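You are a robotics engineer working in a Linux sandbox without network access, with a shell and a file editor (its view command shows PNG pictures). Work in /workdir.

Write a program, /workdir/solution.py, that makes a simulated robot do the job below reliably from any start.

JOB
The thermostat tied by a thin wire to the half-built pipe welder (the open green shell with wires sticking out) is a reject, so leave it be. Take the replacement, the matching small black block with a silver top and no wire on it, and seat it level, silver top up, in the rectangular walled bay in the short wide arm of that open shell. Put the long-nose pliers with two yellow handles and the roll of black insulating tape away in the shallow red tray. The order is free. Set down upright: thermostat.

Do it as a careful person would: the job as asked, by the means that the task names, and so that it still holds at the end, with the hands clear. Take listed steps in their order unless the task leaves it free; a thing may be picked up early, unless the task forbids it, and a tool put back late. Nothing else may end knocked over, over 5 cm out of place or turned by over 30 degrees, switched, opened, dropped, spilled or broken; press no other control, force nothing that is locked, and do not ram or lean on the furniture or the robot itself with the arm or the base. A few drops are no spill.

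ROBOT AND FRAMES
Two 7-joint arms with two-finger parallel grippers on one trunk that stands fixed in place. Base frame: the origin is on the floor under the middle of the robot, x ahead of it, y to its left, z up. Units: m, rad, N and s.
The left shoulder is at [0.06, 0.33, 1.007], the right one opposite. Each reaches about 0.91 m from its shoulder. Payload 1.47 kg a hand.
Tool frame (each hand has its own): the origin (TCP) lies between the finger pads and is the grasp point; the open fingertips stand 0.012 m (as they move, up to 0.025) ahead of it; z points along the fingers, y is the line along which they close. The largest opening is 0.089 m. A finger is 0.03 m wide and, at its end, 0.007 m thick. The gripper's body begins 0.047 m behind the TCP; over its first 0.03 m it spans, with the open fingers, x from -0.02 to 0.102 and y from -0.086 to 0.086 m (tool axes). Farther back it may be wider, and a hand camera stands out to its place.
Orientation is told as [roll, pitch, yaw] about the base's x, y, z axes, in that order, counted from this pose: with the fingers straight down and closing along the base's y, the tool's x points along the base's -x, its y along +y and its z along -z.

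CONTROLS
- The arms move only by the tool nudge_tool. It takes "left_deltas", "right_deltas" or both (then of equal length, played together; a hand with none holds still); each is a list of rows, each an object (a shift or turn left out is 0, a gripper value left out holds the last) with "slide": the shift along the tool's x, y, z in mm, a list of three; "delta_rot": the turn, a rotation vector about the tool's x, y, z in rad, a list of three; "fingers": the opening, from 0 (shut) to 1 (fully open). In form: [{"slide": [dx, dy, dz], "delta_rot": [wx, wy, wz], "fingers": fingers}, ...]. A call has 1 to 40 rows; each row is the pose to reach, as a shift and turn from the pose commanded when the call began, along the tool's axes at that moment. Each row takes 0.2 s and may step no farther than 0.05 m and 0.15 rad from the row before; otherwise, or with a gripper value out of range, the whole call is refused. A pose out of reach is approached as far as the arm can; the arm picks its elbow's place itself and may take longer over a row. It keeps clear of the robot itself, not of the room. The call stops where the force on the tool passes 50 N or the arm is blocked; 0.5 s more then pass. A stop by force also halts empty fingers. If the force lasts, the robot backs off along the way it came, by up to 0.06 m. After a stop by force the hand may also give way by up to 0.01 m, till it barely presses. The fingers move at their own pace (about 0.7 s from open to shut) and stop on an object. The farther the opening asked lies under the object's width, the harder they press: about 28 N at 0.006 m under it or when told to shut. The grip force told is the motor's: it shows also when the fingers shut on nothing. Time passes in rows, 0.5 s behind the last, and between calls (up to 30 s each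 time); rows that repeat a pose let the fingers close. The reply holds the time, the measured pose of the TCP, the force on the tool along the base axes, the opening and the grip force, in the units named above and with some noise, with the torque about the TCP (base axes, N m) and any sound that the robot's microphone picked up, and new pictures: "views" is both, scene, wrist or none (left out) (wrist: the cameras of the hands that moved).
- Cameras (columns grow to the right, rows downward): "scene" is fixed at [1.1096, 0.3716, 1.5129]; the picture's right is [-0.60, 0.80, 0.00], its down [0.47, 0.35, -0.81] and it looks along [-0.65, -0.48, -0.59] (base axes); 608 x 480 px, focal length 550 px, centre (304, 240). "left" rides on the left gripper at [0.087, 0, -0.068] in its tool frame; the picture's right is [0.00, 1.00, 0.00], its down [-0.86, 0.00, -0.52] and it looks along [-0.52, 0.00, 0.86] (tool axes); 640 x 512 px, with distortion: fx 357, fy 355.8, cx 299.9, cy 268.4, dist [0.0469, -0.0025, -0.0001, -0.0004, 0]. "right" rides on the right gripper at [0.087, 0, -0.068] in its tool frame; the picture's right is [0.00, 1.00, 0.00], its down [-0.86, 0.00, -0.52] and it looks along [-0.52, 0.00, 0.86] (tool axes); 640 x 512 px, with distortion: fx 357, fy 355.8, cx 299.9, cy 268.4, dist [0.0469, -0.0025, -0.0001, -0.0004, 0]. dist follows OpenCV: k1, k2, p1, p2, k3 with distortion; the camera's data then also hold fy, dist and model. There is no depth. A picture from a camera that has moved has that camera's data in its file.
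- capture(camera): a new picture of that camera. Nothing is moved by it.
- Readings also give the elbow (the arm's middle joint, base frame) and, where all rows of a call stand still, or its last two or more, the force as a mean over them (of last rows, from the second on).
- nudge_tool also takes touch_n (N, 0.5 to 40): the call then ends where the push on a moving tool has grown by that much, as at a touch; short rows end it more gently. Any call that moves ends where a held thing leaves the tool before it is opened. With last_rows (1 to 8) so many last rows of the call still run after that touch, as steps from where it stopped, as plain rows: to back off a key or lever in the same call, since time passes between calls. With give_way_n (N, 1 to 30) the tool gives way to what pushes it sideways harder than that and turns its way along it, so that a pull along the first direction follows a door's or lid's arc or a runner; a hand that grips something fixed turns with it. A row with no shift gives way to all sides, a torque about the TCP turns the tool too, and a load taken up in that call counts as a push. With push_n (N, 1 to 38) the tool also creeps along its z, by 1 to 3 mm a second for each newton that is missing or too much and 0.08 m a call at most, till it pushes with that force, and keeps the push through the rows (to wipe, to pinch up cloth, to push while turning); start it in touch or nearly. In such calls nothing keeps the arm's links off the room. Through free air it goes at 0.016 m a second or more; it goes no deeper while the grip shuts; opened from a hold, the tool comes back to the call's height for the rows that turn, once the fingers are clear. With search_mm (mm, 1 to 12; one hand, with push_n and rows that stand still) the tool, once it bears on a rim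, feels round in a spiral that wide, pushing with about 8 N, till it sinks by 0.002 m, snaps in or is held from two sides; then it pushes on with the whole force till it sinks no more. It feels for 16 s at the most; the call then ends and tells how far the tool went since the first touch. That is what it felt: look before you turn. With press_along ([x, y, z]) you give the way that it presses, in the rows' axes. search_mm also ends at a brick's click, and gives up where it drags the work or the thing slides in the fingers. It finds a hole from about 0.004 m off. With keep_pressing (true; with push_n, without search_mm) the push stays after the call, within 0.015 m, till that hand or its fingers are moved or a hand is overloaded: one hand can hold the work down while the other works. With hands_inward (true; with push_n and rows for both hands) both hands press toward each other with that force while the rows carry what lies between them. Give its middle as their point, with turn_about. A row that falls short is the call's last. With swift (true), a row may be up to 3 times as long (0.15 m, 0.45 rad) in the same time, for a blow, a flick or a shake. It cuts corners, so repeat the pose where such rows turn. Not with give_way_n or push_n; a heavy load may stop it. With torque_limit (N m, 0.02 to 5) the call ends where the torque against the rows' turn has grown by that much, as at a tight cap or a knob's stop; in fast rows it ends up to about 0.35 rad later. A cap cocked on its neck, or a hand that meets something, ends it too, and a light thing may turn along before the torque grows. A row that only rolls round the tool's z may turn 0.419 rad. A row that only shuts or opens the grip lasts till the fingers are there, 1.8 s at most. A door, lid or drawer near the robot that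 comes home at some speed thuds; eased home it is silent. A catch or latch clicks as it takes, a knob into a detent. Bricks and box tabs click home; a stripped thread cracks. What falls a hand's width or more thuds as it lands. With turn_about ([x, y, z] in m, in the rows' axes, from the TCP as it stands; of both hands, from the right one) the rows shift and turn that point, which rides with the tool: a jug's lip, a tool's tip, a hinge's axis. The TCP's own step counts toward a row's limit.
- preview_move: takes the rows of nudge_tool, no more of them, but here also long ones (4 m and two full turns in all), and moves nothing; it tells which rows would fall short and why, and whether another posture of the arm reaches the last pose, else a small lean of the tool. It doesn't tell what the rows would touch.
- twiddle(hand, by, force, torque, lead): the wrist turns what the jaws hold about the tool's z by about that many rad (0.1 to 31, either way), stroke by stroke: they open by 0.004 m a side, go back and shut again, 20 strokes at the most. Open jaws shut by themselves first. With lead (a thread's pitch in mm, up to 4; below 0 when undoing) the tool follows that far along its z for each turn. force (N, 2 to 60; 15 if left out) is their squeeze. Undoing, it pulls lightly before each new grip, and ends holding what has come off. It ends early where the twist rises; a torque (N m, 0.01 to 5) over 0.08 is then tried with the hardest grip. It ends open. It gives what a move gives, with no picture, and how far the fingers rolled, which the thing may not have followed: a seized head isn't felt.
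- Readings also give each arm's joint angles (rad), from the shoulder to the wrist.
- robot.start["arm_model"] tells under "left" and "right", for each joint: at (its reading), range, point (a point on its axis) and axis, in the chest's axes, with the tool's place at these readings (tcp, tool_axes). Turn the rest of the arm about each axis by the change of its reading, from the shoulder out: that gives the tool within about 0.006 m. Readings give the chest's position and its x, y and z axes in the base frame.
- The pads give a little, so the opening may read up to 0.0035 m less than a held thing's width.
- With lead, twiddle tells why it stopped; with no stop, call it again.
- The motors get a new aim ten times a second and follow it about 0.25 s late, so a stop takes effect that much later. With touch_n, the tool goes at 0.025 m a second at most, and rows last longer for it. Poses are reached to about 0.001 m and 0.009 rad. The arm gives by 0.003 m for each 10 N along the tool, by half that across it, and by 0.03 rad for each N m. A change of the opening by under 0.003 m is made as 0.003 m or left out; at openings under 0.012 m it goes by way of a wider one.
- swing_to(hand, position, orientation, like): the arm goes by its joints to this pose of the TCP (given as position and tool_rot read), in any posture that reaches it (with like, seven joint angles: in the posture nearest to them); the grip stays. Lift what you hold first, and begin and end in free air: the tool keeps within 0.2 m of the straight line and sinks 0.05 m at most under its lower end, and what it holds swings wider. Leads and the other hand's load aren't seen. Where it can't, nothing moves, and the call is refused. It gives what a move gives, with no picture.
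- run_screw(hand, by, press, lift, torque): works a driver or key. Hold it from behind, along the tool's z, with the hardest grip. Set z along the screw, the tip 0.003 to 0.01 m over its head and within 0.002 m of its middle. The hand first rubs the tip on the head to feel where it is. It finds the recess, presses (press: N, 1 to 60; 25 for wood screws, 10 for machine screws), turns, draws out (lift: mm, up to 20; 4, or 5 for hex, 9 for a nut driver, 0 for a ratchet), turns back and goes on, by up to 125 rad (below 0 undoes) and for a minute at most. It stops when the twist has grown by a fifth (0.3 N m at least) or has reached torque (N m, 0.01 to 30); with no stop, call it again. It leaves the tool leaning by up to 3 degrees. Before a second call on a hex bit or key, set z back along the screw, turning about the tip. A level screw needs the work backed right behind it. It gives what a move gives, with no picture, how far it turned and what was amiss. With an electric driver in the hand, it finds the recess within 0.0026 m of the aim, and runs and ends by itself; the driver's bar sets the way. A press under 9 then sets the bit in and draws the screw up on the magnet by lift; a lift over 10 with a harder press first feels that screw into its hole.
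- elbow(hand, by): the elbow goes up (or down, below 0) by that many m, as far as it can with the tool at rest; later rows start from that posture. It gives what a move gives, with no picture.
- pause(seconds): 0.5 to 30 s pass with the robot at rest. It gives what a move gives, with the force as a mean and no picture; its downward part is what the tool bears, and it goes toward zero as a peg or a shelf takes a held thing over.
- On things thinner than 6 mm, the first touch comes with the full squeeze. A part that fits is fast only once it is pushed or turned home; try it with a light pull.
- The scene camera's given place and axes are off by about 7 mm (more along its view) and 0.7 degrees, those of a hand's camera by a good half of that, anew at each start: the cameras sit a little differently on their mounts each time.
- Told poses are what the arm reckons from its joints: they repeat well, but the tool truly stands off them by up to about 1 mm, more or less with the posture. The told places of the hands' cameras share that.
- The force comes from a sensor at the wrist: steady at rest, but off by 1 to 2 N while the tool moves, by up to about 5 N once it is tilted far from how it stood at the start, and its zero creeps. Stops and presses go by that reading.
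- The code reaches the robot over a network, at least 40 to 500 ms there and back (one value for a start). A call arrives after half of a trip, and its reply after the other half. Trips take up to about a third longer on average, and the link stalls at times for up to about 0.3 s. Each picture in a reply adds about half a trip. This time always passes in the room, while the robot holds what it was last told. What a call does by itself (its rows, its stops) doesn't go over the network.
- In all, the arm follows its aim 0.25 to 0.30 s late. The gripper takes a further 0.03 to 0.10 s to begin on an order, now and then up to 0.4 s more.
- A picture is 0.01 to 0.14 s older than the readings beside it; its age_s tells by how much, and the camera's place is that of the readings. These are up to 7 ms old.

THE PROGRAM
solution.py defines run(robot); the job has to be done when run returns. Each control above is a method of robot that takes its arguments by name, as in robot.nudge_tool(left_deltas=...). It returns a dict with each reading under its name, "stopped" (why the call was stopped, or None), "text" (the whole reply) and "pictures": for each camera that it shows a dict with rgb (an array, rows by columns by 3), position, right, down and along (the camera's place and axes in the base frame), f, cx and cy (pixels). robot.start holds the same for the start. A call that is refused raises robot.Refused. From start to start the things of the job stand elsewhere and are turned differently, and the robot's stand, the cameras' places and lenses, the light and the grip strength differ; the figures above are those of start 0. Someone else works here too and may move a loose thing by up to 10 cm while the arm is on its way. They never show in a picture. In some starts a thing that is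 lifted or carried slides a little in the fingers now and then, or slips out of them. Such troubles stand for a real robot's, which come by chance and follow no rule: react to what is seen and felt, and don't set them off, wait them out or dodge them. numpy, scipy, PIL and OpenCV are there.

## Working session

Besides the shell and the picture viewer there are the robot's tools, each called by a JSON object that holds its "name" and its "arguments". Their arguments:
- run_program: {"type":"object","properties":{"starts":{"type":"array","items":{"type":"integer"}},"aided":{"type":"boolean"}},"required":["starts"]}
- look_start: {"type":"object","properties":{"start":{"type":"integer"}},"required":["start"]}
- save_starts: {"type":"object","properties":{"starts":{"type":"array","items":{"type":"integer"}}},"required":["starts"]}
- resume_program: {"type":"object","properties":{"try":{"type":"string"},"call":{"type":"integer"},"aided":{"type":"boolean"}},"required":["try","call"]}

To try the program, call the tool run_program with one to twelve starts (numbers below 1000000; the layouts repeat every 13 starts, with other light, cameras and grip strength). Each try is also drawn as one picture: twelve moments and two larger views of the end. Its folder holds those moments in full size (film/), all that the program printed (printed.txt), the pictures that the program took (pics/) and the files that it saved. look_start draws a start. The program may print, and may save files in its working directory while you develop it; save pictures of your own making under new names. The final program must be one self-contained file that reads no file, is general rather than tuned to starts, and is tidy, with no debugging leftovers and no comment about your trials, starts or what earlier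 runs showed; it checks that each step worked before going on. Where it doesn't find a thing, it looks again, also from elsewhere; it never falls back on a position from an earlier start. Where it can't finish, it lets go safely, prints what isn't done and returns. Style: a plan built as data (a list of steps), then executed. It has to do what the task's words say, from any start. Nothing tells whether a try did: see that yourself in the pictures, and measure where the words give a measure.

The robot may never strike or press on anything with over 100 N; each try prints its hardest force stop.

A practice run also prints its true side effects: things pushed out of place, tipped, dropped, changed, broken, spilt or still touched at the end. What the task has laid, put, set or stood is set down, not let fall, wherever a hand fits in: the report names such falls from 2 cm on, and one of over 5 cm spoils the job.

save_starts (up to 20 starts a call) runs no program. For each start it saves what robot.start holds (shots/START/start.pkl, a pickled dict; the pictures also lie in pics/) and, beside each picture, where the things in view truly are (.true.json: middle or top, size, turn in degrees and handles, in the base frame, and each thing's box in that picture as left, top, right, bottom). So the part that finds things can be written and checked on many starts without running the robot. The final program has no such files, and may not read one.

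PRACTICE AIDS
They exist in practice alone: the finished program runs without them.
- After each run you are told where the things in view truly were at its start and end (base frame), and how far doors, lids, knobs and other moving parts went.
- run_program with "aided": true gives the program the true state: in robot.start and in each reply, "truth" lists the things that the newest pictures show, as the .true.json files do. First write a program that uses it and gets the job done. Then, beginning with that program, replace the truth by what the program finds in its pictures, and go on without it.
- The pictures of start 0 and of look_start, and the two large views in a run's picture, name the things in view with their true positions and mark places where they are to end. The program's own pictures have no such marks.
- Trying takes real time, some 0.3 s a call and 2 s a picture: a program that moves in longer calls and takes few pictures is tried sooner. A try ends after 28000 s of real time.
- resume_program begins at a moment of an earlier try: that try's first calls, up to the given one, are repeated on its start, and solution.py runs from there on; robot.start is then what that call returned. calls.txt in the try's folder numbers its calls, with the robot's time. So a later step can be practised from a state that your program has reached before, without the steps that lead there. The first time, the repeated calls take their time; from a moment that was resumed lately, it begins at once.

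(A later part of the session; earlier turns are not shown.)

```bash
cd /workdir; ls; cat build.sh; wc -l src/*.py; ls runs | tail -5
```

```text
__pycache__
build.sh
pics
runs
shots
solution.py
src
src_v1
src_v2
src_v3
src_v4
src_v5
src_v6
start0
tools
view
#!/bin/sh
cd /workdir
if [ "$1" = final ]; then cat src/*.py > solution.py; else cat src/*.py tools/tail.py > solution.py; fi
python -m py_compile solution.py && wc -l solution.py
   96 src/10_geometry.py
  217 src/20_views.py
  289 src/30_things.py
  110 src/35_tumbled.py
   28 src/40_calibration.py
  160 src/50_hand.py
  388 src/60_planning.py
  380 src/70_job.py
 1668 total
041_start1341
041_start1354
041_start1367
041_start1380
041_start1393
```

```bash
cd /workdir; cat src/70_job.py
```

```text
# ---------------------------------------------------------------- knowing where things are

KINDS = (SHELL, TRAY, PLIERS, TAPE, THERMOSTAT)
CLOSE_LOOKS = {THERMOSTAT: (0, 0.18), SHELL: (0, 0.20), TAPE: (0, 0.22),        # aim along the thing, distance
               PLIERS: (-0.04, 0.24), TRAY: (0, 0.27)}
WIDE_LOOKS = [("right", (0.73, -0.28), 0.52, 0.55), ("left", (0.68, 0.10), 0.45, 0.5),  # hand, aim, distance, lean
              ("right", (0.62, -0.10), 0.32, 0.3), ("right", (0.62, -0.42), 0.32, 0.3),
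              ("right", (0.85, -0.45), 0.34, 0.6), ("right", (0.85, -0.12), 0.34, 0.6),
              ("left", (0.62, 0.25), 0.32, 0.3), ("left", (0.82, 0.15), 0.34, 0.55)]
FAINT, SURE = 0.2, 0.68                     # qualities of a sighting
LIKE = 0.42                                 # how well the colours of a tumbled thing match at least
BASELINE = 0.06                             # between two pictures that show a thing in depth
WIRE_REACH = (0.06, 0.17)                   # how near to the bay and how far from it the reject can lie
WIRE = 0.18                                 # how brightly its wire shows at least


class Eyes:
    """Keeps track of the things on the bench."""

    def __init__(self, robot):
        self.hands = {side: Hand(robot, side) for side in ("left", "right")}
        self.known, self.handled, self.ground, self.wide_views, self.close_views = {}, set(), [], [], []

    def hand(self, side):
        """A hand to work with; the other one gets out of the way."""
        for other in self.hands.values():
            if other.side != side:
                other.park()
        return self.hands[side]

    def nearest(self, where, side):
        """The side to look from: the given one unless the other is much nearer."""
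        return min(self.hands, key=lambda near: apart(pose(self.hands[near].shoulder), where) - 0.22 * (near == side))

    def note(self, kind, where):
        self.known[kind] = where
        self.ground.append(where[:3, 3])

    def spot(self, view, kind, centre, radius, least):
        count = 8 if kind is THERMOSTAT and radius > 0.1 else 3
        found = sightings(view, kind, centre, radius, count,
                          lambda where: resting(where, {} if kind in (TRAY, SHELL) else self.known))
        return [sighting for sighting in found if sighting.quality > least]

    def may_be_reject(self, kind, where):
        return kind is THERMOSTAT and (
            SHELL not in self.known or WIRE_REACH[0] < apart(where, self.known[SHELL]) < WIRE_REACH[1])

    def wide_look(self, side, aim, distance, lean):
        return self.hand(side).look(np.array([*aim, BENCH]), distance, lean)

    def survey(self):
        for look in WIDE_LOOKS[:2]:
            self.wide_views.append(self.wide_look(*look))
            for kind in (kind for kind in KINDS if kind not in self.known):
                for sighting in self.spot(self.wide_views[-1], kind, look[1], 0.36, SURE):
                    if kind not in self.known and not self.may_be_reject(kind, sighting.pose):
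                        self.note(kind, sighting.pose)

    def candidates(self, view, kind, centre, radius):
        found = self.spot(view, kind, centre, radius, FAINT)
        found.sort(key=lambda sighting: 0.2 * self.may_be_reject(kind, sighting.pose) - sighting.quality)
        return [sighting.pose for sighting in found[:3]]

    def inspect(self, kind, hint, side):
        """The thing's pose if a close look shows it at the hint; where it may lie aslant, two looks."""
        hand, (along, distance) = self.hand(self.nearest(hint, side)), CLOSE_LOOKS[kind]
        view = hand.look(moved(on_bench(hint), (along, 0, 0.015)), distance)
        self.close_views = self.close_views[-2:] + [view]
        best = next(iter(self.spot(view, kind, hint[:2, 3], 0.03, FAINT)), None)
        if best is None or self.may_be_reject(kind, best.pose) and wire_strength(view, best.pose) > WIRE:
            return None
        if best.quality > SURE and kind not in self.handled:
            return best.pose
        across = (best.pose if kind is PLIERS else hand.tool)[:3, 1]
        where, support = fit_aslant([view, hand.look_aside(BASELINE * across)], kind, best.pose)
        lie = inverse(resting(where, self.known)) @ where
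        if best.quality > SURE and abs(lie[2, 3]) < 0.003 and tilt(lie) < 0.08:
            return best.pose
        return where if support > SURE else None

    def chances(self, kind, near, radius):
        """A grid, and how likely a thing that fell near a point is to lie at each cell."""
        grid = Grid(near, radius, 0.002)
        spots = grid.points(BENCH)
        chance = ramp(np.linalg.norm(spots[..., :2] - near[:2], axis=-1), 1.35 * radius, 0)
        chance *= spots[..., 0] > min(point[0] for point in self.ground) - 0.05        # nearer by, the bench ends
        if SHELL in self.known:
            chance *= 1 - grid.drawn(moved(self.known[SHELL], flat(HEATER)))
        return grid, chance.astype(np.float32)

    def inspect_tumbled(self, kind, near, side):
        """The thing's pose if looks from three sides show it near a point, in whatever attitude."""
        hand, target = self.hand(self.nearest(pose(near), side)), np.r_[near[:2], BENCH + 0.015]
        distance = CLOSE_LOOKS[kind][1] + 0.02
        views = [hand.look(target, distance, lean=0.7), hand.look(target, distance)]
        views.append(hand.look_aside(BASELINE * hand.tool[:3, 1]))
        self.close_views = views
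        where, match = fit_tumbled(views, kind, *self.chances(kind, near, 0.15))
        wired = self.may_be_reject(kind, where) and tilt(where) < SLANTED and wire_strength(views[1], where) > WIRE
        return where if match > LIKE and not wired else None

    def search(self, kind, side):
        """What each further look finds: where the thing was last, around there, then anywhere on the bench."""
        def inspected(hints):
            for hint in hints:
                if all(apart(hint, other) > 0.015 for other in tried):
                    tried.append(hint)
                    yield self.inspect(kind, hint, side)

        tried = []
        if kind in self.known:
            last = self.known[kind]
            yield from inspected([last])
            yield from inspected(self.candidates(self.close_views[-1], kind, last[:2, 3], 0.13)[:1])
            view = self.wide_look(self.nearest(last, side), last[:2, 3], 0.34, 0.3)
            yield from inspected(self.candidates(view, kind, last[:2, 3], 0.2))
            if kind in self.handled:
                middle = moved(last, skin_points(kind)).mean(axis=0)
                yield self.inspect_tumbled(kind, middle, side)
                rolled = fit_tumbled([view], kind, *self.chances(kind, middle, 0.3))[0]
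                yield self.inspect_tumbled(kind, moved(rolled, skin_points(kind)).mean(axis=0), side)
        for look in sorted(WIDE_LOOKS, key=lambda look: look[0] != side):
            yield from inspected(self.candidates(self.wide_look(*look), kind, look[1], 0.25))

    def locate(self, kind, side):
        """Find a thing with a close look, and bring its neighbours in that picture up to date."""
        where = next((where for where in self.search(kind, side) if where is not None), None)
        if where is None:
            raise Trouble(f"the {kind.name} is nowhere to be seen")
        self.note(kind, where)
        for other, last in self.known.items():
            if other not in (kind, SHELL) and apart(last, where) < 0.17:
                for sighting in self.spot(self.close_views[-1], other, last[:2, 3], 0.025, 0.8)[:1]:
                    self.known[other] = sighting.pose


# ---------------------------------------------------------------- moving things

TOUCH = 4.0                                 # N
STEADY = (4, 0.08)                          # how far a thing just seen may seem to have moved: mm, rad
SLIDING = 0.005                             # a thing that slid this far in the lift is taken anew


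class Job(Eyes):

    def __init__(self, robot):
        super().__init__(robot)
        self.moves, self.misses = 0, {kind: [] for kind in KINDS}

    def choose(self, kind, goal, hand):
        """The transfer that takes a thing to its goal or, where there is none, a move that makes way for it."""
        where = self.known[kind]
        room = Surroundings(self.known, kind, goal.kind, self.wide_views + self.close_views, self.misses[kind])
        if tilt(where) < SLANTED and len(self.misses[kind]) % 3 < 2:
            plan = best_transfer(hand, room, kind, alike(kind, where), GRASPS[kind], goal, self.known)
            if plan:
                return plan
        grasps = goal.fitting_grasps(hand, room, kind, self.known)
        if not grasps and kind is PLIERS and TAPE in self.known and goal.holds(TAPE, self.known):
            others = {other: at for other, at in self.known.items() if other is not TAPE}
            if goal.fitting_grasps(hand, Surroundings(others, kind, goal.kind, [], []), kind, others):
                self.locate(TAPE, hand.side)
                return self.choose(TAPE, goal, hand)
        if not grasps:
            raise Trouble(f"there is no room for the {kind.name} in the {goal.kind.name}")
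        options, bench = pinches(kind, self.known), Bench(hand, grasps, self.ground)
        plans = [best_transfer(helper, room, kind, where[None], options, bench, self.known)
                 for helper in self.hands.values()]
        plan = (min(filter(None, plans), key=lambda plan: plan.cost, default=None)
                or best_drag(hand, room, kind, bench, self.known))
        if not plan:
            raise Trouble(f"there is no way to move the {kind.name}")
        return plan

    def drag(self, plan):
        hand = self.hand(plan.hand.side)
        self.handled.add(plan.kind)
        hand.travel(shifted(plan.tool, 0.015 * UP), opening=NEARLY_SHUT)
        if not hand.move(shifted(plan.tool, -0.012 * UP), pace=0.0015, touch=TOUCH / 2):
            raise Trouble(f"the fingers did not meet the {plan.kind.name}")
        hand.drag(plan.shift, TOUCH)
        self.known[plan.kind] = shifted(self.known[plan.kind], plan.shift)

    def pick(self, plan):
        hand, option, name = self.hand(plan.hand.side), plan.grasp, plan.kind.name
        tool = plan.start @ option.tool
        hand.travel(shifted(tool, 0.03 * UP - 0.025 * tool[:3, 2]), opening=option.opening, picture=True)
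        if tilt(plan.start) < SLANTED:
            where, support = fit_thing(hand.view(), plan.kind, plan.start, STEADY, least=0.4)
            if support < 0.5 or apart(where, plan.start) > 0.004:
                raise Trouble(f"the {name} is no longer where it was")
            plan.start, tool = where, where @ option.tool
        way_down = unit(tool[2, 1] * tool[:3, 1] - UP)      # in the plane of the pads
        self.handled.add(plan.kind)
        hand.move(shifted(tool, -0.03 * way_down), pace=0.015)
        met = hand.move(tool, pace=0.005, touch=TOUCH)
        if option.grounded and not met:
            hand.move(shifted(tool, 0.009 * way_down), pace=0.0015, touch=TOUCH)
        if hand.tool[2, 3] > tool[2, 3] + 0.003:
            self.misses[plan.kind].append(tool)
            raise Trouble(f"the fingers met something beside the {name}")
        if option.grounded:
            hand.move(hand.aim @ pose((0, 0, fingertip(option.opening) - fingertip(option.width))))
        hand.grip(0.0)
        if abs(hand.opening - option.squeezed) > option.slack:
            self.misses[plan.kind].append(tool)
            raise Trouble(f"the fingers did not close on the {name}")
        plan.held = inverse(option.tool)
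        plan.held[::2, 3] = (inverse(hand.tool) @ plan.start)[::2, 3]
        self.misses[plan.kind].clear()

    @staticmethod
    def check_grip(plan):
        """See how the thing sits in the fingers now. Gives the picture with the thing left out."""
        view = plan.hand.view(fingers=True)
        where, support = fit_held(view, plan.kind, view.tool @ plan.held, plan.grasp.pads)
        if support < 0.4 or not plan.hand.holding:
            plan.held = inverse(view.tool) @ shifted(view.tool @ plan.held, -0.008 * UP)
            raise Trouble(f"the {plan.kind.name} has slipped in the fingers")
        plan.held = inverse(view.tool) @ where
        view.hide_fingers(plan.hand.opening)
        for polygon, height in plan.kind.solids:
            view.hide(moved(where, np.vstack([flat(polygon), flat(polygon, height)])))
        return view

    def check_place(self, plan, view):
        """See that the receiving thing is still there and that the fingers fit in as they grip now."""
        kind, hand, room = plan.goal.kind, plan.hand, plan.room
        tool = plan.place @ inverse(plan.held)
        if room.gaps(room.solids, tool, gripper_points(hand.opening)) == 0 or np.isinf(hand.strain(tool)):
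            raise Trouble(f"the {plan.kind.name} has slid too far in the fingers")
        where, support = fit_thing(view, kind, self.known[kind], STEADY, least=0.1)
        if support < 0.5 or apart(where, self.known[kind]) > 0.005:
            raise Trouble(f"the {kind.name} is no longer where it was")
        return where @ inverse(self.known[kind]) @ plan.place

    def lift(self, plan, target):
        """Lift the thing just over what lies between it and `target`. Gives its poses up here and over there."""
        hand, grip = plan.hand, inverse(plan.held)
        way = hand.between(hand.aim, target @ grip, np.linspace(0, 1, 60), hand.roll) @ plan.held
        here, there = plan.room.lifts(way, np.vstack([BODIES[plan.kind], skin_points(plan.kind)[::3]]))
        hand.move(shifted(hand.aim, here * UP), pace=0.008, picture=True)
        return np.array([shifted(way[0], here * UP), shifted(target, there * UP)])

    @staticmethod
    def set_down(plan, place, way):
        """Lower the thing along `way` and on to its place, until something touches."""
        hand, grip = plan.hand, inverse(plan.held)
        if not hand.move(*[where @ grip for where in way], pace=0.004, touch=TOUCH + 2):
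            hand.move(shifted(place, -plan.goal.feel * UP) @ grip, pace=0.0015, touch=TOUCH)

    @staticmethod
    def arrived(plan, place):
        """Whether the thing is down, or the fingertips are."""
        tool = inverse(place) @ plan.hand.tool
        tips = moved(tool, gripper_points(plan.hand.opening))[:, 2].min()
        return min((tool @ plan.held)[2, 3], tips) < plan.goal.early

    def feel_grip(self, plan, gauge):
        """Touch the thing down at `gauge` and learn from that how low it hangs. Gives whether it got there."""
        self.set_down(plan, gauge, [shifted(gauge, 0.004 * UP)])
        where = plan.hand.tool @ plan.held
        error = where[2, 3] - gauge[2, 3]
        if error < plan.goal.feel:
            plan.held = inverse(plan.hand.tool) @ shifted(where, -error * UP)
        return error < plan.goal.feel

    def to_bench(self, plan, place):
        plan.hand.move(self.lift(plan, place)[1] @ inverse(plan.held), pace=0.012)
        self.set_down(plan, place, [shifted(place, 0.008 * UP)])

    def to_goal(self, plan):
        for aside in (0, 0.0015, -0.0015):
            way, before = self.lift(plan, plan.goal.way_in(plan.place, self.known)[0]), plan.held
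            self.check_grip(plan)
            if not aside and -difference(before, plan.held)[2] > SLIDING:
                raise Trouble(f"the {plan.kind.name} is sliding out of the fingers")
            plan.hand.move(*way @ inverse(plan.held), pace=0.02, picture=True)
            place = self.check_place(plan, self.check_grip(plan)) @ pose((0, aside, 0))
            gauge = plan.goal.gauge(place, self.known)
            if gauge is None or self.feel_grip(plan, gauge):
                self.set_down(plan, place, plan.goal.way_in(place, self.known)[1:])
            if gauge is None and not self.arrived(plan, place):
                self.check_grip(plan)
            if self.arrived(plan, place):
                return
        raise Trouble(f"the {plan.kind.name} does not go down into its place")

    def put_back(self, plan):
        """Take the thing back to where it lay or, if the arm is kept from that, straight down."""
        try:
            self.to_bench(plan, plan.start)
        except Trouble:
            if plan.hand.holding:
                plan.hand.move(shifted(plan.hand.aim, -0.07 * UP), pace=0.003, touch=TOUCH)

    def let_go(self, plan):
        hand = plan.hand
        if plan.held is not None:
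            self.known[plan.kind] = hand.tool @ plan.held
        if hand.holding:
            hand.grip(max(hand.opening, plan.grasp.width, 0.01) + RELEASE)

    def transfer(self, plan):
        """Carry out a transfer; after trouble on the way the thing goes back to where it lay."""
        try:
            self.pick(plan)
            if plan.goal.kind:
                self.to_goal(plan)
            else:
                self.to_bench(plan, plan.place)
        except Trouble:
            if plan.held is not None and plan.hand.holding:
                self.put_back(plan)
            raise
        finally:
            self.let_go(plan)
        if plan.goal.kind is TRAY:          # the fingers keep a tray that rocks on a cord from sliding off
            plan.hand.wait_for_rest()

    def attempt(self, step, tries):
        """Look, and act on what is seen, until the step is seen to be done. Gives whether it is."""
        for left in range(tries, -1, -1):
            try:
                self.locate(step.goal.kind, step.side)
                self.locate(step.thing, step.side)
                if step.goal.holds(step.thing, self.known):
                    return True
                plan = self.choose(step.thing, step.goal, self.hands[step.side]) if left else None
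            except Trouble as trouble:
                print(f"{step.text}: {trouble}")
                return False
            self.moves += plan is not None
            try:
                if isinstance(plan, Transfer):
                    self.transfer(plan)
                elif isinstance(plan, Drag):
                    self.drag(plan)
            except Trouble as trouble:
                print(f"{step.text}: {trouble}; looking again")
        return False


# ---------------------------------------------------------------- the plan

@dataclass
class Step:
    text: str
    thing: Kind
    goal: Goal
    side: str


PLAN = [
    Step("seat the spare thermostat in the shell's bay", THERMOSTAT, Bay(), "left"),
    Step("put the insulating tape in the red tray", TAPE, Tray(), "right"),
    Step("put the long-nose pliers in the red tray", PLIERS, Tray(), "right"),
]
TRIES = (8, 6, 4, 0)                        # for each step, in each round through the plan; the last round only looks


def run(robot):
    """Go through the plan until a whole round finds nothing more to move, then clear the hands."""
    job, undone = Job(robot), PLAN
    try:
        job.survey()
        for tries in TRIES:
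            moves = job.moves
            undone = [step for step in PLAN if not job.attempt(step, tries)]
            if job.moves == moves and not undone:
                break
        for hand in job.hands.values():
            hand.park()
    except Trouble as trouble:
        print("stopped:", trouble)
    for step in PLAN:
        print("NOT DONE:" if step in undone else "done:", step.text)
```

```bash
cd /workdir; ./build.sh; awk 'length>120{print FILENAME": "FNR}' src/*.py; python -m pyflakes solution.py 2>&1 | head; cat src/60_planning.py
```

```text
1736 solution.py
python3.13: No module named pyflakes


# ---------------------------------------------------------------- grasps, and the room they need

HOVER = 0.05                                # a grasp or place must be in reach this much higher, too
SMALLEST_GAP, EASY_GAP = 0.001, 0.006
HEADROOM = 0.009                            # between a carried thing and what it passes over
RELEASE = 0.004                             # how much wider than a thing the fingers open to leave it
NEARLY_SHUT = 0.008                         # the opening with which they press on top of a thing


def gripper_points(opening):
    """Points on the fingers, just inside them, on their links and on the gripper's body, in the tool frame."""
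    tip, half = fingertip(opening) / MM, opening / 2 / MM
    points = [(x, half + y, tip) for x in (-16, 0, 16) for y in (-3.5, 0, 3.5, 7)]
    points += [(x, half + y, tip - z) for x, y in ((-16, 0), (-16, 7), (-9, 14), (0, 10.5), (9, 14), (16, 7), (16, 0))
               for z in (9, 22, 36)]
    points += [(x, half + y, tip - z) for x in (-14, 14) for y, z in ((28, 55), (44, 73))]
    points += [(-20, 0, -47), (-20, 45, -47), (102, 20, -47), (-45, 20, -110)]
    return np.vstack([points, np.multiply(points, (1, -1, 1))]) * MM


def tightness(gaps):
    return np.where(gaps < SMALLEST_GAP, np.inf, 8 * ramp(gaps, EASY_GAP, 0) ** 2)


def grown(mask, cells):
    return cv2.dilate(mask.astype(np.float32), np.ones((2 * cells + 1,) * 2, np.uint8))


def shrunk(mask, cells):
    return 1 - grown(1 - mask, cells)


@dataclass(eq=False)
class Grasp:
    tool: np.ndarray        # the tool's pose in the thing's frame
    pads: np.ndarray        # the point of the thing between the pads
    width: float            # of the thing there
    squeezed: float         # the opening while it is held
    opening: float          # the opening to come down with
    cost: float
    grounded: bool          # whether the fingertips have to feel for the bench first
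    laid: np.ndarray        # how the thing is let go, relative to the way it will come to lie
    slack: float = 0.004    # how far the opening may differ from `squeezed`


def grasp(x, facing, lean, low, middle, width, squeezed, play, cost):
    """A grasp (mm) with the fingers' lowest corner at `low` and the pads centred on (x, 0, middle)."""
    sine, cosine, rise = abs(np.sin(lean)), np.cos(lean), middle - low
    rear = -16 * cosine - rise * sine / cosine
    front = min(-16 * cosine + rise * cosine / max(sine, 1e-6), 16 * cosine - (rise - 32 * sine) * sine / cosine)
    tips = ((x, 0, low + 16 * sine) - np.sign(lean) * (rear + front) / 2 * bearing(facing)) * MM
    rotation = tool_rotation(facing, lean)
    return Grasp(tool=pose(tips - fingertip(squeezed * MM) * rotation[:, 2], rotation),
                 pads=np.array([x, 0, middle]) * MM, width=width * MM, squeezed=squeezed * MM,
                 opening=(width + 2 * play) * MM, cost=cost + 14 * lean ** 2 + 4 / play, grounded=low == 0,
                 laid=np.eye(4))


def canted(option, roll):
    """The same grasp with the thing let go rolled about its length, for which the arm reaches farther."""
    laid = pose(rotation=turn((roll, 0, 0)))
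    tips = moved(laid @ option.tool, gripper_points(option.squeezed))[:, 2].min()
    return replace(option, laid=shifted(laid, -tips * UP), cost=option.cost + 8 + 30 * roll ** 2)


GRASPS = {
    THERMOSTAT: [grasp(0, 0, 0, low, 26, 6, 6, 5, cost) for low, cost in ((20.7, 0), (23, 4))],     # by the stem
    TAPE: [grasp(0, 0, lean, low, (low + 19) / 2, 62, 62, play, cost)
           for lean in np.arange(0, 1.0, 0.11) for low, cost in ((3, 0), (8.5, 0.5)) for play in (3.5, 8)],
    PLIERS: [grasp(x, facing, lean, 0, 4.5, 47, 32, play, cost)
             for x, cost in ((-55, 0), (-62, 0), (-47, 0.5), (-72, 1), (-82, 3)) for facing in (0, np.pi)
             for lean in (-0.12, 0, 0.12, 0.24, 0.36, 0.48, 0.68) for play in (3, 7)
             if (x + 62) * lean * np.cos(facing) >= 0]}     # a raised edge of the pads would ride up the handles' bulge
GRASPS[PLIERS] += [canted(option, roll) for roll in (-0.45, -0.25, 0.25, 0.45)
                   for option in GRASPS[PLIERS] if option.tool[2, 2] > -np.cos(0.3)]
PINCHES = {     # point (mm), the axes that the pads must lie along, least and greatest width, depths, cost
    THERMOSTAT: [((0, 0, z), axes, width, width, (4, 10), cost)
                 for z in (13, 17) for axes, width, cost in (((1, 0, 1), 22.8, 0), ((0, 1, 1), 31, 1))]
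    + [((0, 0, 26), (0, 0, 1), 6, 6, (5.3,), 2)],
    TAPE: [((0, 0, z), (0, 0, 1), 62, 62, (2, 7), 0) for z in (9.5, 15)],
    PLIERS: [((x, 0, 4.5), (1, 0, 0), 8, 19, (4.5, 9), 0) for x in (-3, 3)]
    + [((x, side * y, 4.5), (1, 0, 0), 10, 13, (4.5, 9), 1.5) for x, y in ((-52, 16), (-70, 18)) for side in (1, -1)]}
LEANS = np.arange(-0.45, 0.91, 0.15)        # the hand's camera comes down first when it leans backward
SLANTED = 0.5                               # a thing tilted by more than this is first laid on the bench
BODIES = {kind: flat(spaced(edge, 48)) for kind, edge in (
    (THERMOSTAT, rectangle(16.5, 11.3)), (TAPE, arc(31)),
    (PLIERS, PLIERS_SIDE[:-2] + [(62, 7), (62, -7)] + mirrored(PLIERS_SIDE[:-2])[::-1] + PLIERS_SIDE[:1]))}


def resting(where, known):
    """The pose in which a thing would rest there: on the floor of the tray or the bay, or on the bench."""
    for goal in (goal for goal in (Tray, Bay) if goal.kind in known):
        inside = inverse(known[goal.kind]) @ where
        if np.all(np.abs(inside[:2, 3]) < goal.INSIDE):
            return known[goal.kind] @ flat_pose(*inside[:2, 3], goal.FLOOR, heading(inside))
    return on_bench(where)


def square_facings(where, axes):
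    """The facings at which level jaws close squarely to the marked axes of a thing."""
    facings = heading(where) + np.radians(np.arange(0, 360, 2))
    skews = np.linalg.norm(np.c_[-np.sin(facings), np.cos(facings)] @ where[:2, :3] * axes, axis=1)
    if skews.max() < 0.3:
        return facings[::15]
    return facings[(skews <= np.minimum(np.roll(skews, 1), np.roll(skews, -1))) & (skews < 0.6)]


def levelled(kind, option):
    """Set how a pinch lets its thing go: as nearly level as the hand can turn it, the lowest point on the bench."""
    upward = np.cross((1, 0, 0), option.tool[:3, 1]) if kind is PLIERS else UP
    x, _, z = upward @ option.tool[:3, :3]
    needed = wrapped(np.arctan2(x, -z), np.pi if kind is PLIERS else 2 * np.pi)
    lean = np.clip(needed, LEANS[0], LEANS[-1])
    laid = pose(rotation=tool_rotation(0, lean) @ option.tool[:3, :3].T)
    laid = flat_pose(0, 0, 0, -heading(laid)) @ laid
    thing, tips = (moved(laid, points)[:, 2].min() for points in
                   (skin_points(kind), moved(option.tool, gripper_points(option.squeezed))))
    option.laid = shifted(laid, -min(thing, tips) * UP)
    option.cost += 4 * lean ** 2 + 25 * abs(needed - lean) ** 1.5 + 500 * max(thing - tips, 0)
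    return option


def pinches(kind, known):
    """Grasps from above on a thing however it lies; they are good only for laying it on the bench."""
    where, options = known[kind], []
    for point, axes, least, width, depths, cost in PINCHES[kind]:
        centre = moved(where, np.multiply(point, MM))
        if point[1] * where[2, 1] < -5 or point[2] > 20 and tilt(where) > SLANTED:     # under or against the rest
            continue
        floor = resting(pose(centre), known)[2, 3]
        middle = max(centre[2] - floor, 0.004) / MM
        lows = {middle - depth if middle - depth > 2 else 0 for depth in depths}
        for facing, lean, low, play in product(square_facings(where, axes), LEANS, lows, (2.5, 6)):
            option = grasp(0, facing, lean, low, middle, width, (least + width) / 2, play,
                           cost - 10 * lean ** 2 + 6 / (middle - low))
            option.tool = inverse(where) @ flat_pose(*centre[:2], floor, 0) @ option.tool
            option.slack += (width - least) / 2 * MM
            options.append(levelled(kind, option))
    return options


def alike(kind, where):
    """All poses in which the thing lies just as it does at `where`."""
    yaws = np.arange(0, 2 * np.pi - 1e-6, kind.period or np.pi / 12)
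    return where[..., None, :, :] @ np.array([flat_pose(0, 0, 0, yaw) for yaw in yaws])


class Surroundings:
    """What a thing on its way has to keep clear of: the other known things, and what pictures show."""

    def __init__(self, known, kind, goal, views, misses):
        self.grid, self.solids, self.misses = Grid((known[kind] + known[goal])[:3, 3] / 2, 0.4, MM), [], misses
        own, shell, bare, clutter, welders = (self.grid.blank() for _ in range(5))
        for other, where in known.items():
            for polygon, height in other.solids:
                mask = self.grid.drawn(moved(where, flat(polygon, height / 2)))
                if other is kind:
                    own += mask
                else:
                    self.solids.append(self.layer(mask, moved(where, flat(polygon, height))[:, 2].max()))
                    shell += mask * (other is SHELL)
        for view in views:
            pixels = view.pixels(self.grid.points(BENCH + 0.004))
            clear = sample(view.clear, pixels) > 0.99
            empty = sample(np.maximum(view.colour("bench"), view.colour("red")), pixels) > 0.4
            bare, clutter = np.where(clear, empty, bare), np.where(clear, ~empty, clutter)
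            pixels = view.pixels(self.grid.points(BENCH + 0.03))
            welders = np.where(sample(view.clear, pixels) > 0.99, sample(view.colour("green"), pixels), welders)
        own = grown(own, 7) > 0
        self.solids.append(self.layer(grown(shrunk(welders * (grown(shell, 20) == 0), 8), 9), BENCH + 0.042))
        self.clutter = [self.layer(grown(shrunk(clutter * ~own, 1), 1), BENCH + 0.007)]
        self.not_bare = [self.layer(shrunk(1 - np.maximum(bare, own), 2), BENCH + 0.007)]

    @staticmethod
    def layer(mask, top):
        return cv2.distanceTransform((mask < 0.5).astype(np.uint8), cv2.DIST_L2, 5) * MM, top

    def gaps(self, layers, poses, points):
        """For each pose, how near its points come to those layers."""
        points = placed(poses, points)
        cells = np.round(self.grid.cells(points)).astype(int).clip(0, self.grid.count - 1)
        index = cells[..., 1] * self.grid.count + cells[..., 0]
        return np.min([np.hypot(distance.take(index), np.maximum(points[..., 2] - top, 0)).min(axis=-1)
                       for distance, top in layers], axis=0)

    def cost(self, poses, points):
        loose = self.gaps(self.clutter, poses, points)
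        return tightness(self.gaps(self.solids, poses, points)) + ramp(loose, 0.003, 0) + 2 * ramp(loose, 0.009, 0)

    def hand_cost(self, hand, tools, opening):
        """The cost of having the tool at each of these poses."""
        costs, points = hand.strain(pose(HOVER * UP) @ tools), gripper_points(opening)
        costs[tools[..., 2, 3] + np.min(tools[..., 2, :3] @ points.T, axis=-1) < BENCH - 0.003] = np.inf
        fine = np.isfinite(costs)
        costs[fine] += self.cost(tools[fine], points)
        return costs

    def pick_cost(self, hand, tools, option):
        """The same for taking hold, dearer where the fingers have missed before."""
        costs, fingers = option.cost + self.hand_cost(hand, tools, option.opening), [(0, 0.03, 0.02), (0, -0.03, 0.02)]
        for miss in self.misses:
            distances = np.linalg.norm(placed(tools, fingers) - moved(miss, fingers), axis=-1).max(axis=-1)
            costs += 3 * ramp(distances, 0.012, 0)
        return costs

    def lifts(self, way, points):
        """How far the ends of a way have to be lifted for a thing's points to pass over all that lies along it."""
        lowest = placed(way[[0, -1]], points)[..., 2].min(axis=1)
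        for height in BENCH + np.arange(0.02, 0.07, 0.002):
            ends = max(height, *lowest) - lowest
            if self.gaps(self.solids, pose(np.outer(np.linspace(*ends, len(way)), UP)) @ way, points).min() > HEADROOM:
                break
        return ends


@dataclass(eq=False)
class Transfer:
    kind: Kind
    hand: Hand
    grasp: Grasp
    start: np.ndarray       # the thing's pose before
    place: np.ndarray       # and after
    goal: object
    room: Surroundings
    cost: float
    held: np.ndarray = None     # the thing's pose in the tool frame, once it is in the fingers


def best_transfer(hand, room, kind, starts, grasps, goal, known):
    """The cheapest way for a hand to take a thing, which lies at any of `starts`, to the goal; or None."""
    picks, best = [(room.pick_cost(hand, starts @ option.tool, option), option) for option in grasps], None
    picks = sorted((pick for pick in picks if np.isfinite(pick[0].min())), key=lambda pick: pick[0].min())
    places, place_costs = goal.places(hand, room, kind, known) if picks else ([], [])
    for costs, option in picks if len(places) else []:
        hopeful = costs.min() + place_costs < (best.cost if best else np.inf)
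        if hopeful.any():
            ends = alike(kind, places[hopeful])
            totals = costs.min() + place_costs[hopeful, None] + goal.hand_cost(hand, room, ends, option)
            if totals.min() < (best.cost if best else np.inf):
                place = ends.reshape(-1, 4, 4)[totals.argmin()] @ option.laid
                best = Transfer(kind, hand, option, starts[costs.argmin()], place, goal, room, totals.min())
    return best


@dataclass(eq=False)
class Drag:
    kind: Kind
    hand: Hand
    tool: np.ndarray        # with the fingertips on top of the thing
    shift: np.ndarray


def best_drag(hand, room, kind, goal, known):
    """How a hand draws a thing to the goal when there is no room for the fingers beside it; or None."""
    where, points = known[kind], skin_points(kind)
    middle, top = moved(where, points).mean(axis=0), moved(where, points)[:, 2].max()
    tools = np.array([pose((*middle[:2], top + fingertip(NEARLY_SHUT)), tool_rotation(facing))
                      for facing in np.arange(0, 2 * np.pi, np.pi / 8)])
    places, costs = goal.places(hand, room, kind, known)
    for shift in (places[:, :3, 3] - on_bench(where)[:3, 3])[np.argsort(costs)[:np.isfinite(costs).sum()]]:
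        way = pose(np.outer(np.linspace(0.008 / max(np.linalg.norm(shift), 0.008), 1, 12), shift))
        strains = room.hand_cost(hand, tools, NEARLY_SHUT) + hand.strain(way[-1] @ tools)
        if room.gaps(room.solids, way @ where, points).min() > 0 and np.isfinite(strains.min()):
            return Drag(kind, hand, tools[strains.argmin()], shift)
    return None


# ---------------------------------------------------------------- where things go

class Goal:
    kind = None             # the thing that receives
    early = 0.008           # a touch no farther up than this counts as having arrived
    feel = 0.012            # how far below the place the hand goes on feeling for it

    def hand_cost(self, hand, room, places, option):
        return room.hand_cost(hand, places @ (option.laid @ option.tool), option.width + RELEASE)

    def fitting_grasps(self, hand, room, kind, known):
        """The grasps with which a thing can be put here, each with the cost of doing so."""
        places, costs = self.places(hand, room, kind, known)
        totals = [costs[:, None] + self.hand_cost(hand, room, alike(kind, places), option) for option in GRASPS[kind]]
        rated = [(option, option.cost + np.min(total, initial=np.inf)) for option, total in zip(GRASPS[kind], totals)]
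        return sorted((pair for pair in rated if np.isfinite(pair[1])), key=lambda pair: pair[1])

    def gauge(self, place, known):
        """Where the thing can touch down on its way in, to show how low it hangs; or None."""

    def way_in(self, place, known):
        """The thing's poses on its way down to the place."""
        return [shifted(place, height * known[self.kind][:3, 2]) for height in (0.035, 0.01)]


class Bay(Goal):
    """The thermostat's place in the shell."""
    kind, early, feel = SHELL, 0.0015, 0.004
    FLOOR, INSIDE = 0.002, np.array([0.013, 0.0185])
    SEAT = flat_pose(0, 0, FLOOR, np.pi / 2)

    def places(self, hand, room, kind, known):
        return (known[SHELL] @ self.SEAT)[None], np.zeros(1)

    def gauge(self, place, known):
        """On the bay's wall."""
        return shifted(place, known[SHELL][:3, :3] @ (-18, 0, 6.9) * MM)

    def way_in(self, place, known):
        """Come down beside the wire that crosses the bay, and push it out just above the bay's walls."""
        return [shifted(place, known[SHELL][:3, :3] @ (x, 0, z) * MM)
                for x, z in ((-18, 36), (-18, 9), (5, 9), (0.5, 9), (0.5, 3))]

    def holds(self, kind, known):
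        inside = inverse(known[SHELL] @ self.SEAT) @ known[kind]
        return bool(np.all(np.abs(inside[:3, 3]) < (0.005, 0.0035, 0.004))
                    and tilt(inside) < 0.13 and abs(wrapped(heading(inside), np.pi)) < 0.2)


class Tray(Goal):
    """Places in the tray: the pliers lie corner to corner, the tape beside their jaws."""
    kind, early, feel = TRAY, 0.012, 0.001
    FLOOR, INSIDE = 0.002, np.array([0.063, 0.083])

    def free_places(self, room, kind, known):
        if kind is PLIERS:
            yaws = [quarter + side * angle for quarter in (np.pi / 2, -np.pi / 2) for side in (1, -1)
                    for angle in np.radians(np.arange(25, 38, 2))]
            middle, spans, step = pose((0.024, 0, 0)), (0.018, 0.006, 0), 0.0015
        else:
            yaws, middle, spans, step = [0.0], np.eye(4), (0.028, 0.048, 0), 0.002
        places = poses_around(known[TRAY] @ pose(self.FLOOR * UP), spans, step, np.outer(yaws, UP)) @ middle
        inside = np.abs(placed(inverse(known[TRAY]) @ places, BODIES[kind])[..., :2]) < self.INSIDE
        places = places[inside.all(axis=(1, 2))]
        costs = room.cost(places, BODIES[kind])
        return places[np.isfinite(costs)], costs[np.isfinite(costs)]

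    def crowding(self, hand, room, tapes, known):
        """The cost of laying the pliers down afterwards, with the tape at each of these poses."""
        places, costs = self.free_places(room, PLIERS, known)
        options = [option for option in GRASPS[PLIERS][::2] if np.isfinite(hand.strain(known[PLIERS] @ option.tool))]
        best = np.full(len(tapes), 40.0)
        if options and len(places):
            totals = costs + np.array([option.cost + self.hand_cost(hand, room, places, option) for option in options])
            for place, cost, choice in zip(places, totals.min(axis=0), totals.argmin(axis=0)):
                if np.isfinite(cost):
                    option = options[choice]
                    fingers = moved(option.laid @ option.tool, gripper_points(option.width + RELEASE))
                    taken = moved(place, np.vstack([BODIES[PLIERS], fingers[fingers[:, 2] < 0.022]]))
                    gaps = np.linalg.norm(tapes[:, None, :2, 3] - taken[:, :2], axis=-1).min(axis=1) - 0.032
                    best = np.minimum(best, cost + tightness(gaps))
        return best

    def places(self, hand, room, kind, known):
        places, costs = self.free_places(room, kind, known)
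        if kind is TAPE and PLIERS in known and not self.holds(PLIERS, known):
            costs = costs + self.crowding(hand, room, places, known)
        order = np.argsort(costs)[:300]
        return places[order], costs[order]

    def holds(self, kind, known):
        points = moved(inverse(known[TRAY]) @ known[kind], flat(kind.solids[0][0]))
        return bool(np.all(np.abs(points[:, :2]) < self.INSIDE + 0.003) and points[:, 2].mean() < 0.022)


class Bench(Goal):
    """A free spot nearby at which the hand `taker` gets one of the rated `grasps` on the thing.

    The bench surely extends between the points in `ground`, where things were seen to lie.
    """

    def __init__(self, taker, grasps, ground):
        self.taker, self.grasps, self.ground = taker, grasps[:12], cv2.convexHull(np.float32(ground)[:, :2] / MM)

    def places(self, hand, room, kind, known):
        here, yaws = on_bench(known[kind]), np.arange(-4, 4) * kind.period / 8 if kind.period else np.zeros(1)
        spots = poses_around(here, (0.18, 0.18, 0), 0.009)
        spots = spots[[cv2.pointPolygonTest(self.ground, spot[:2, 3] / MM, True) > -10 for spot in spots]]
        places = spots[:, None] @ np.array([flat_pose(0, 0, 0, yaw) for yaw in yaws])
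        costs = (tightness(room.gaps(room.not_bare, places, BODIES[kind]) / 3) + 0.5 * np.abs(yaws)
                 + 20 * np.linalg.norm(places[..., :3, 3] - here[:3, 3], axis=-1))
        places, costs = places[np.isfinite(costs)], costs[np.isfinite(costs)]
        costs += tightness(room.gaps(room.solids, places, BODIES[kind]) / 6)
        reach = np.min([cost + self.taker.strain(pose(HOVER * UP) @ alike(kind, places) @ option.tool)
                        for option, cost in self.grasps], axis=(0, 2))
        order = np.argsort(costs + reach)[:300]
        taking = np.min([cost + room.hand_cost(self.taker, alike(kind, places[order]) @ option.tool, option.opening)
                         for option, cost in self.grasps], axis=(0, 2))
        return places[order], costs[order] + taking
```

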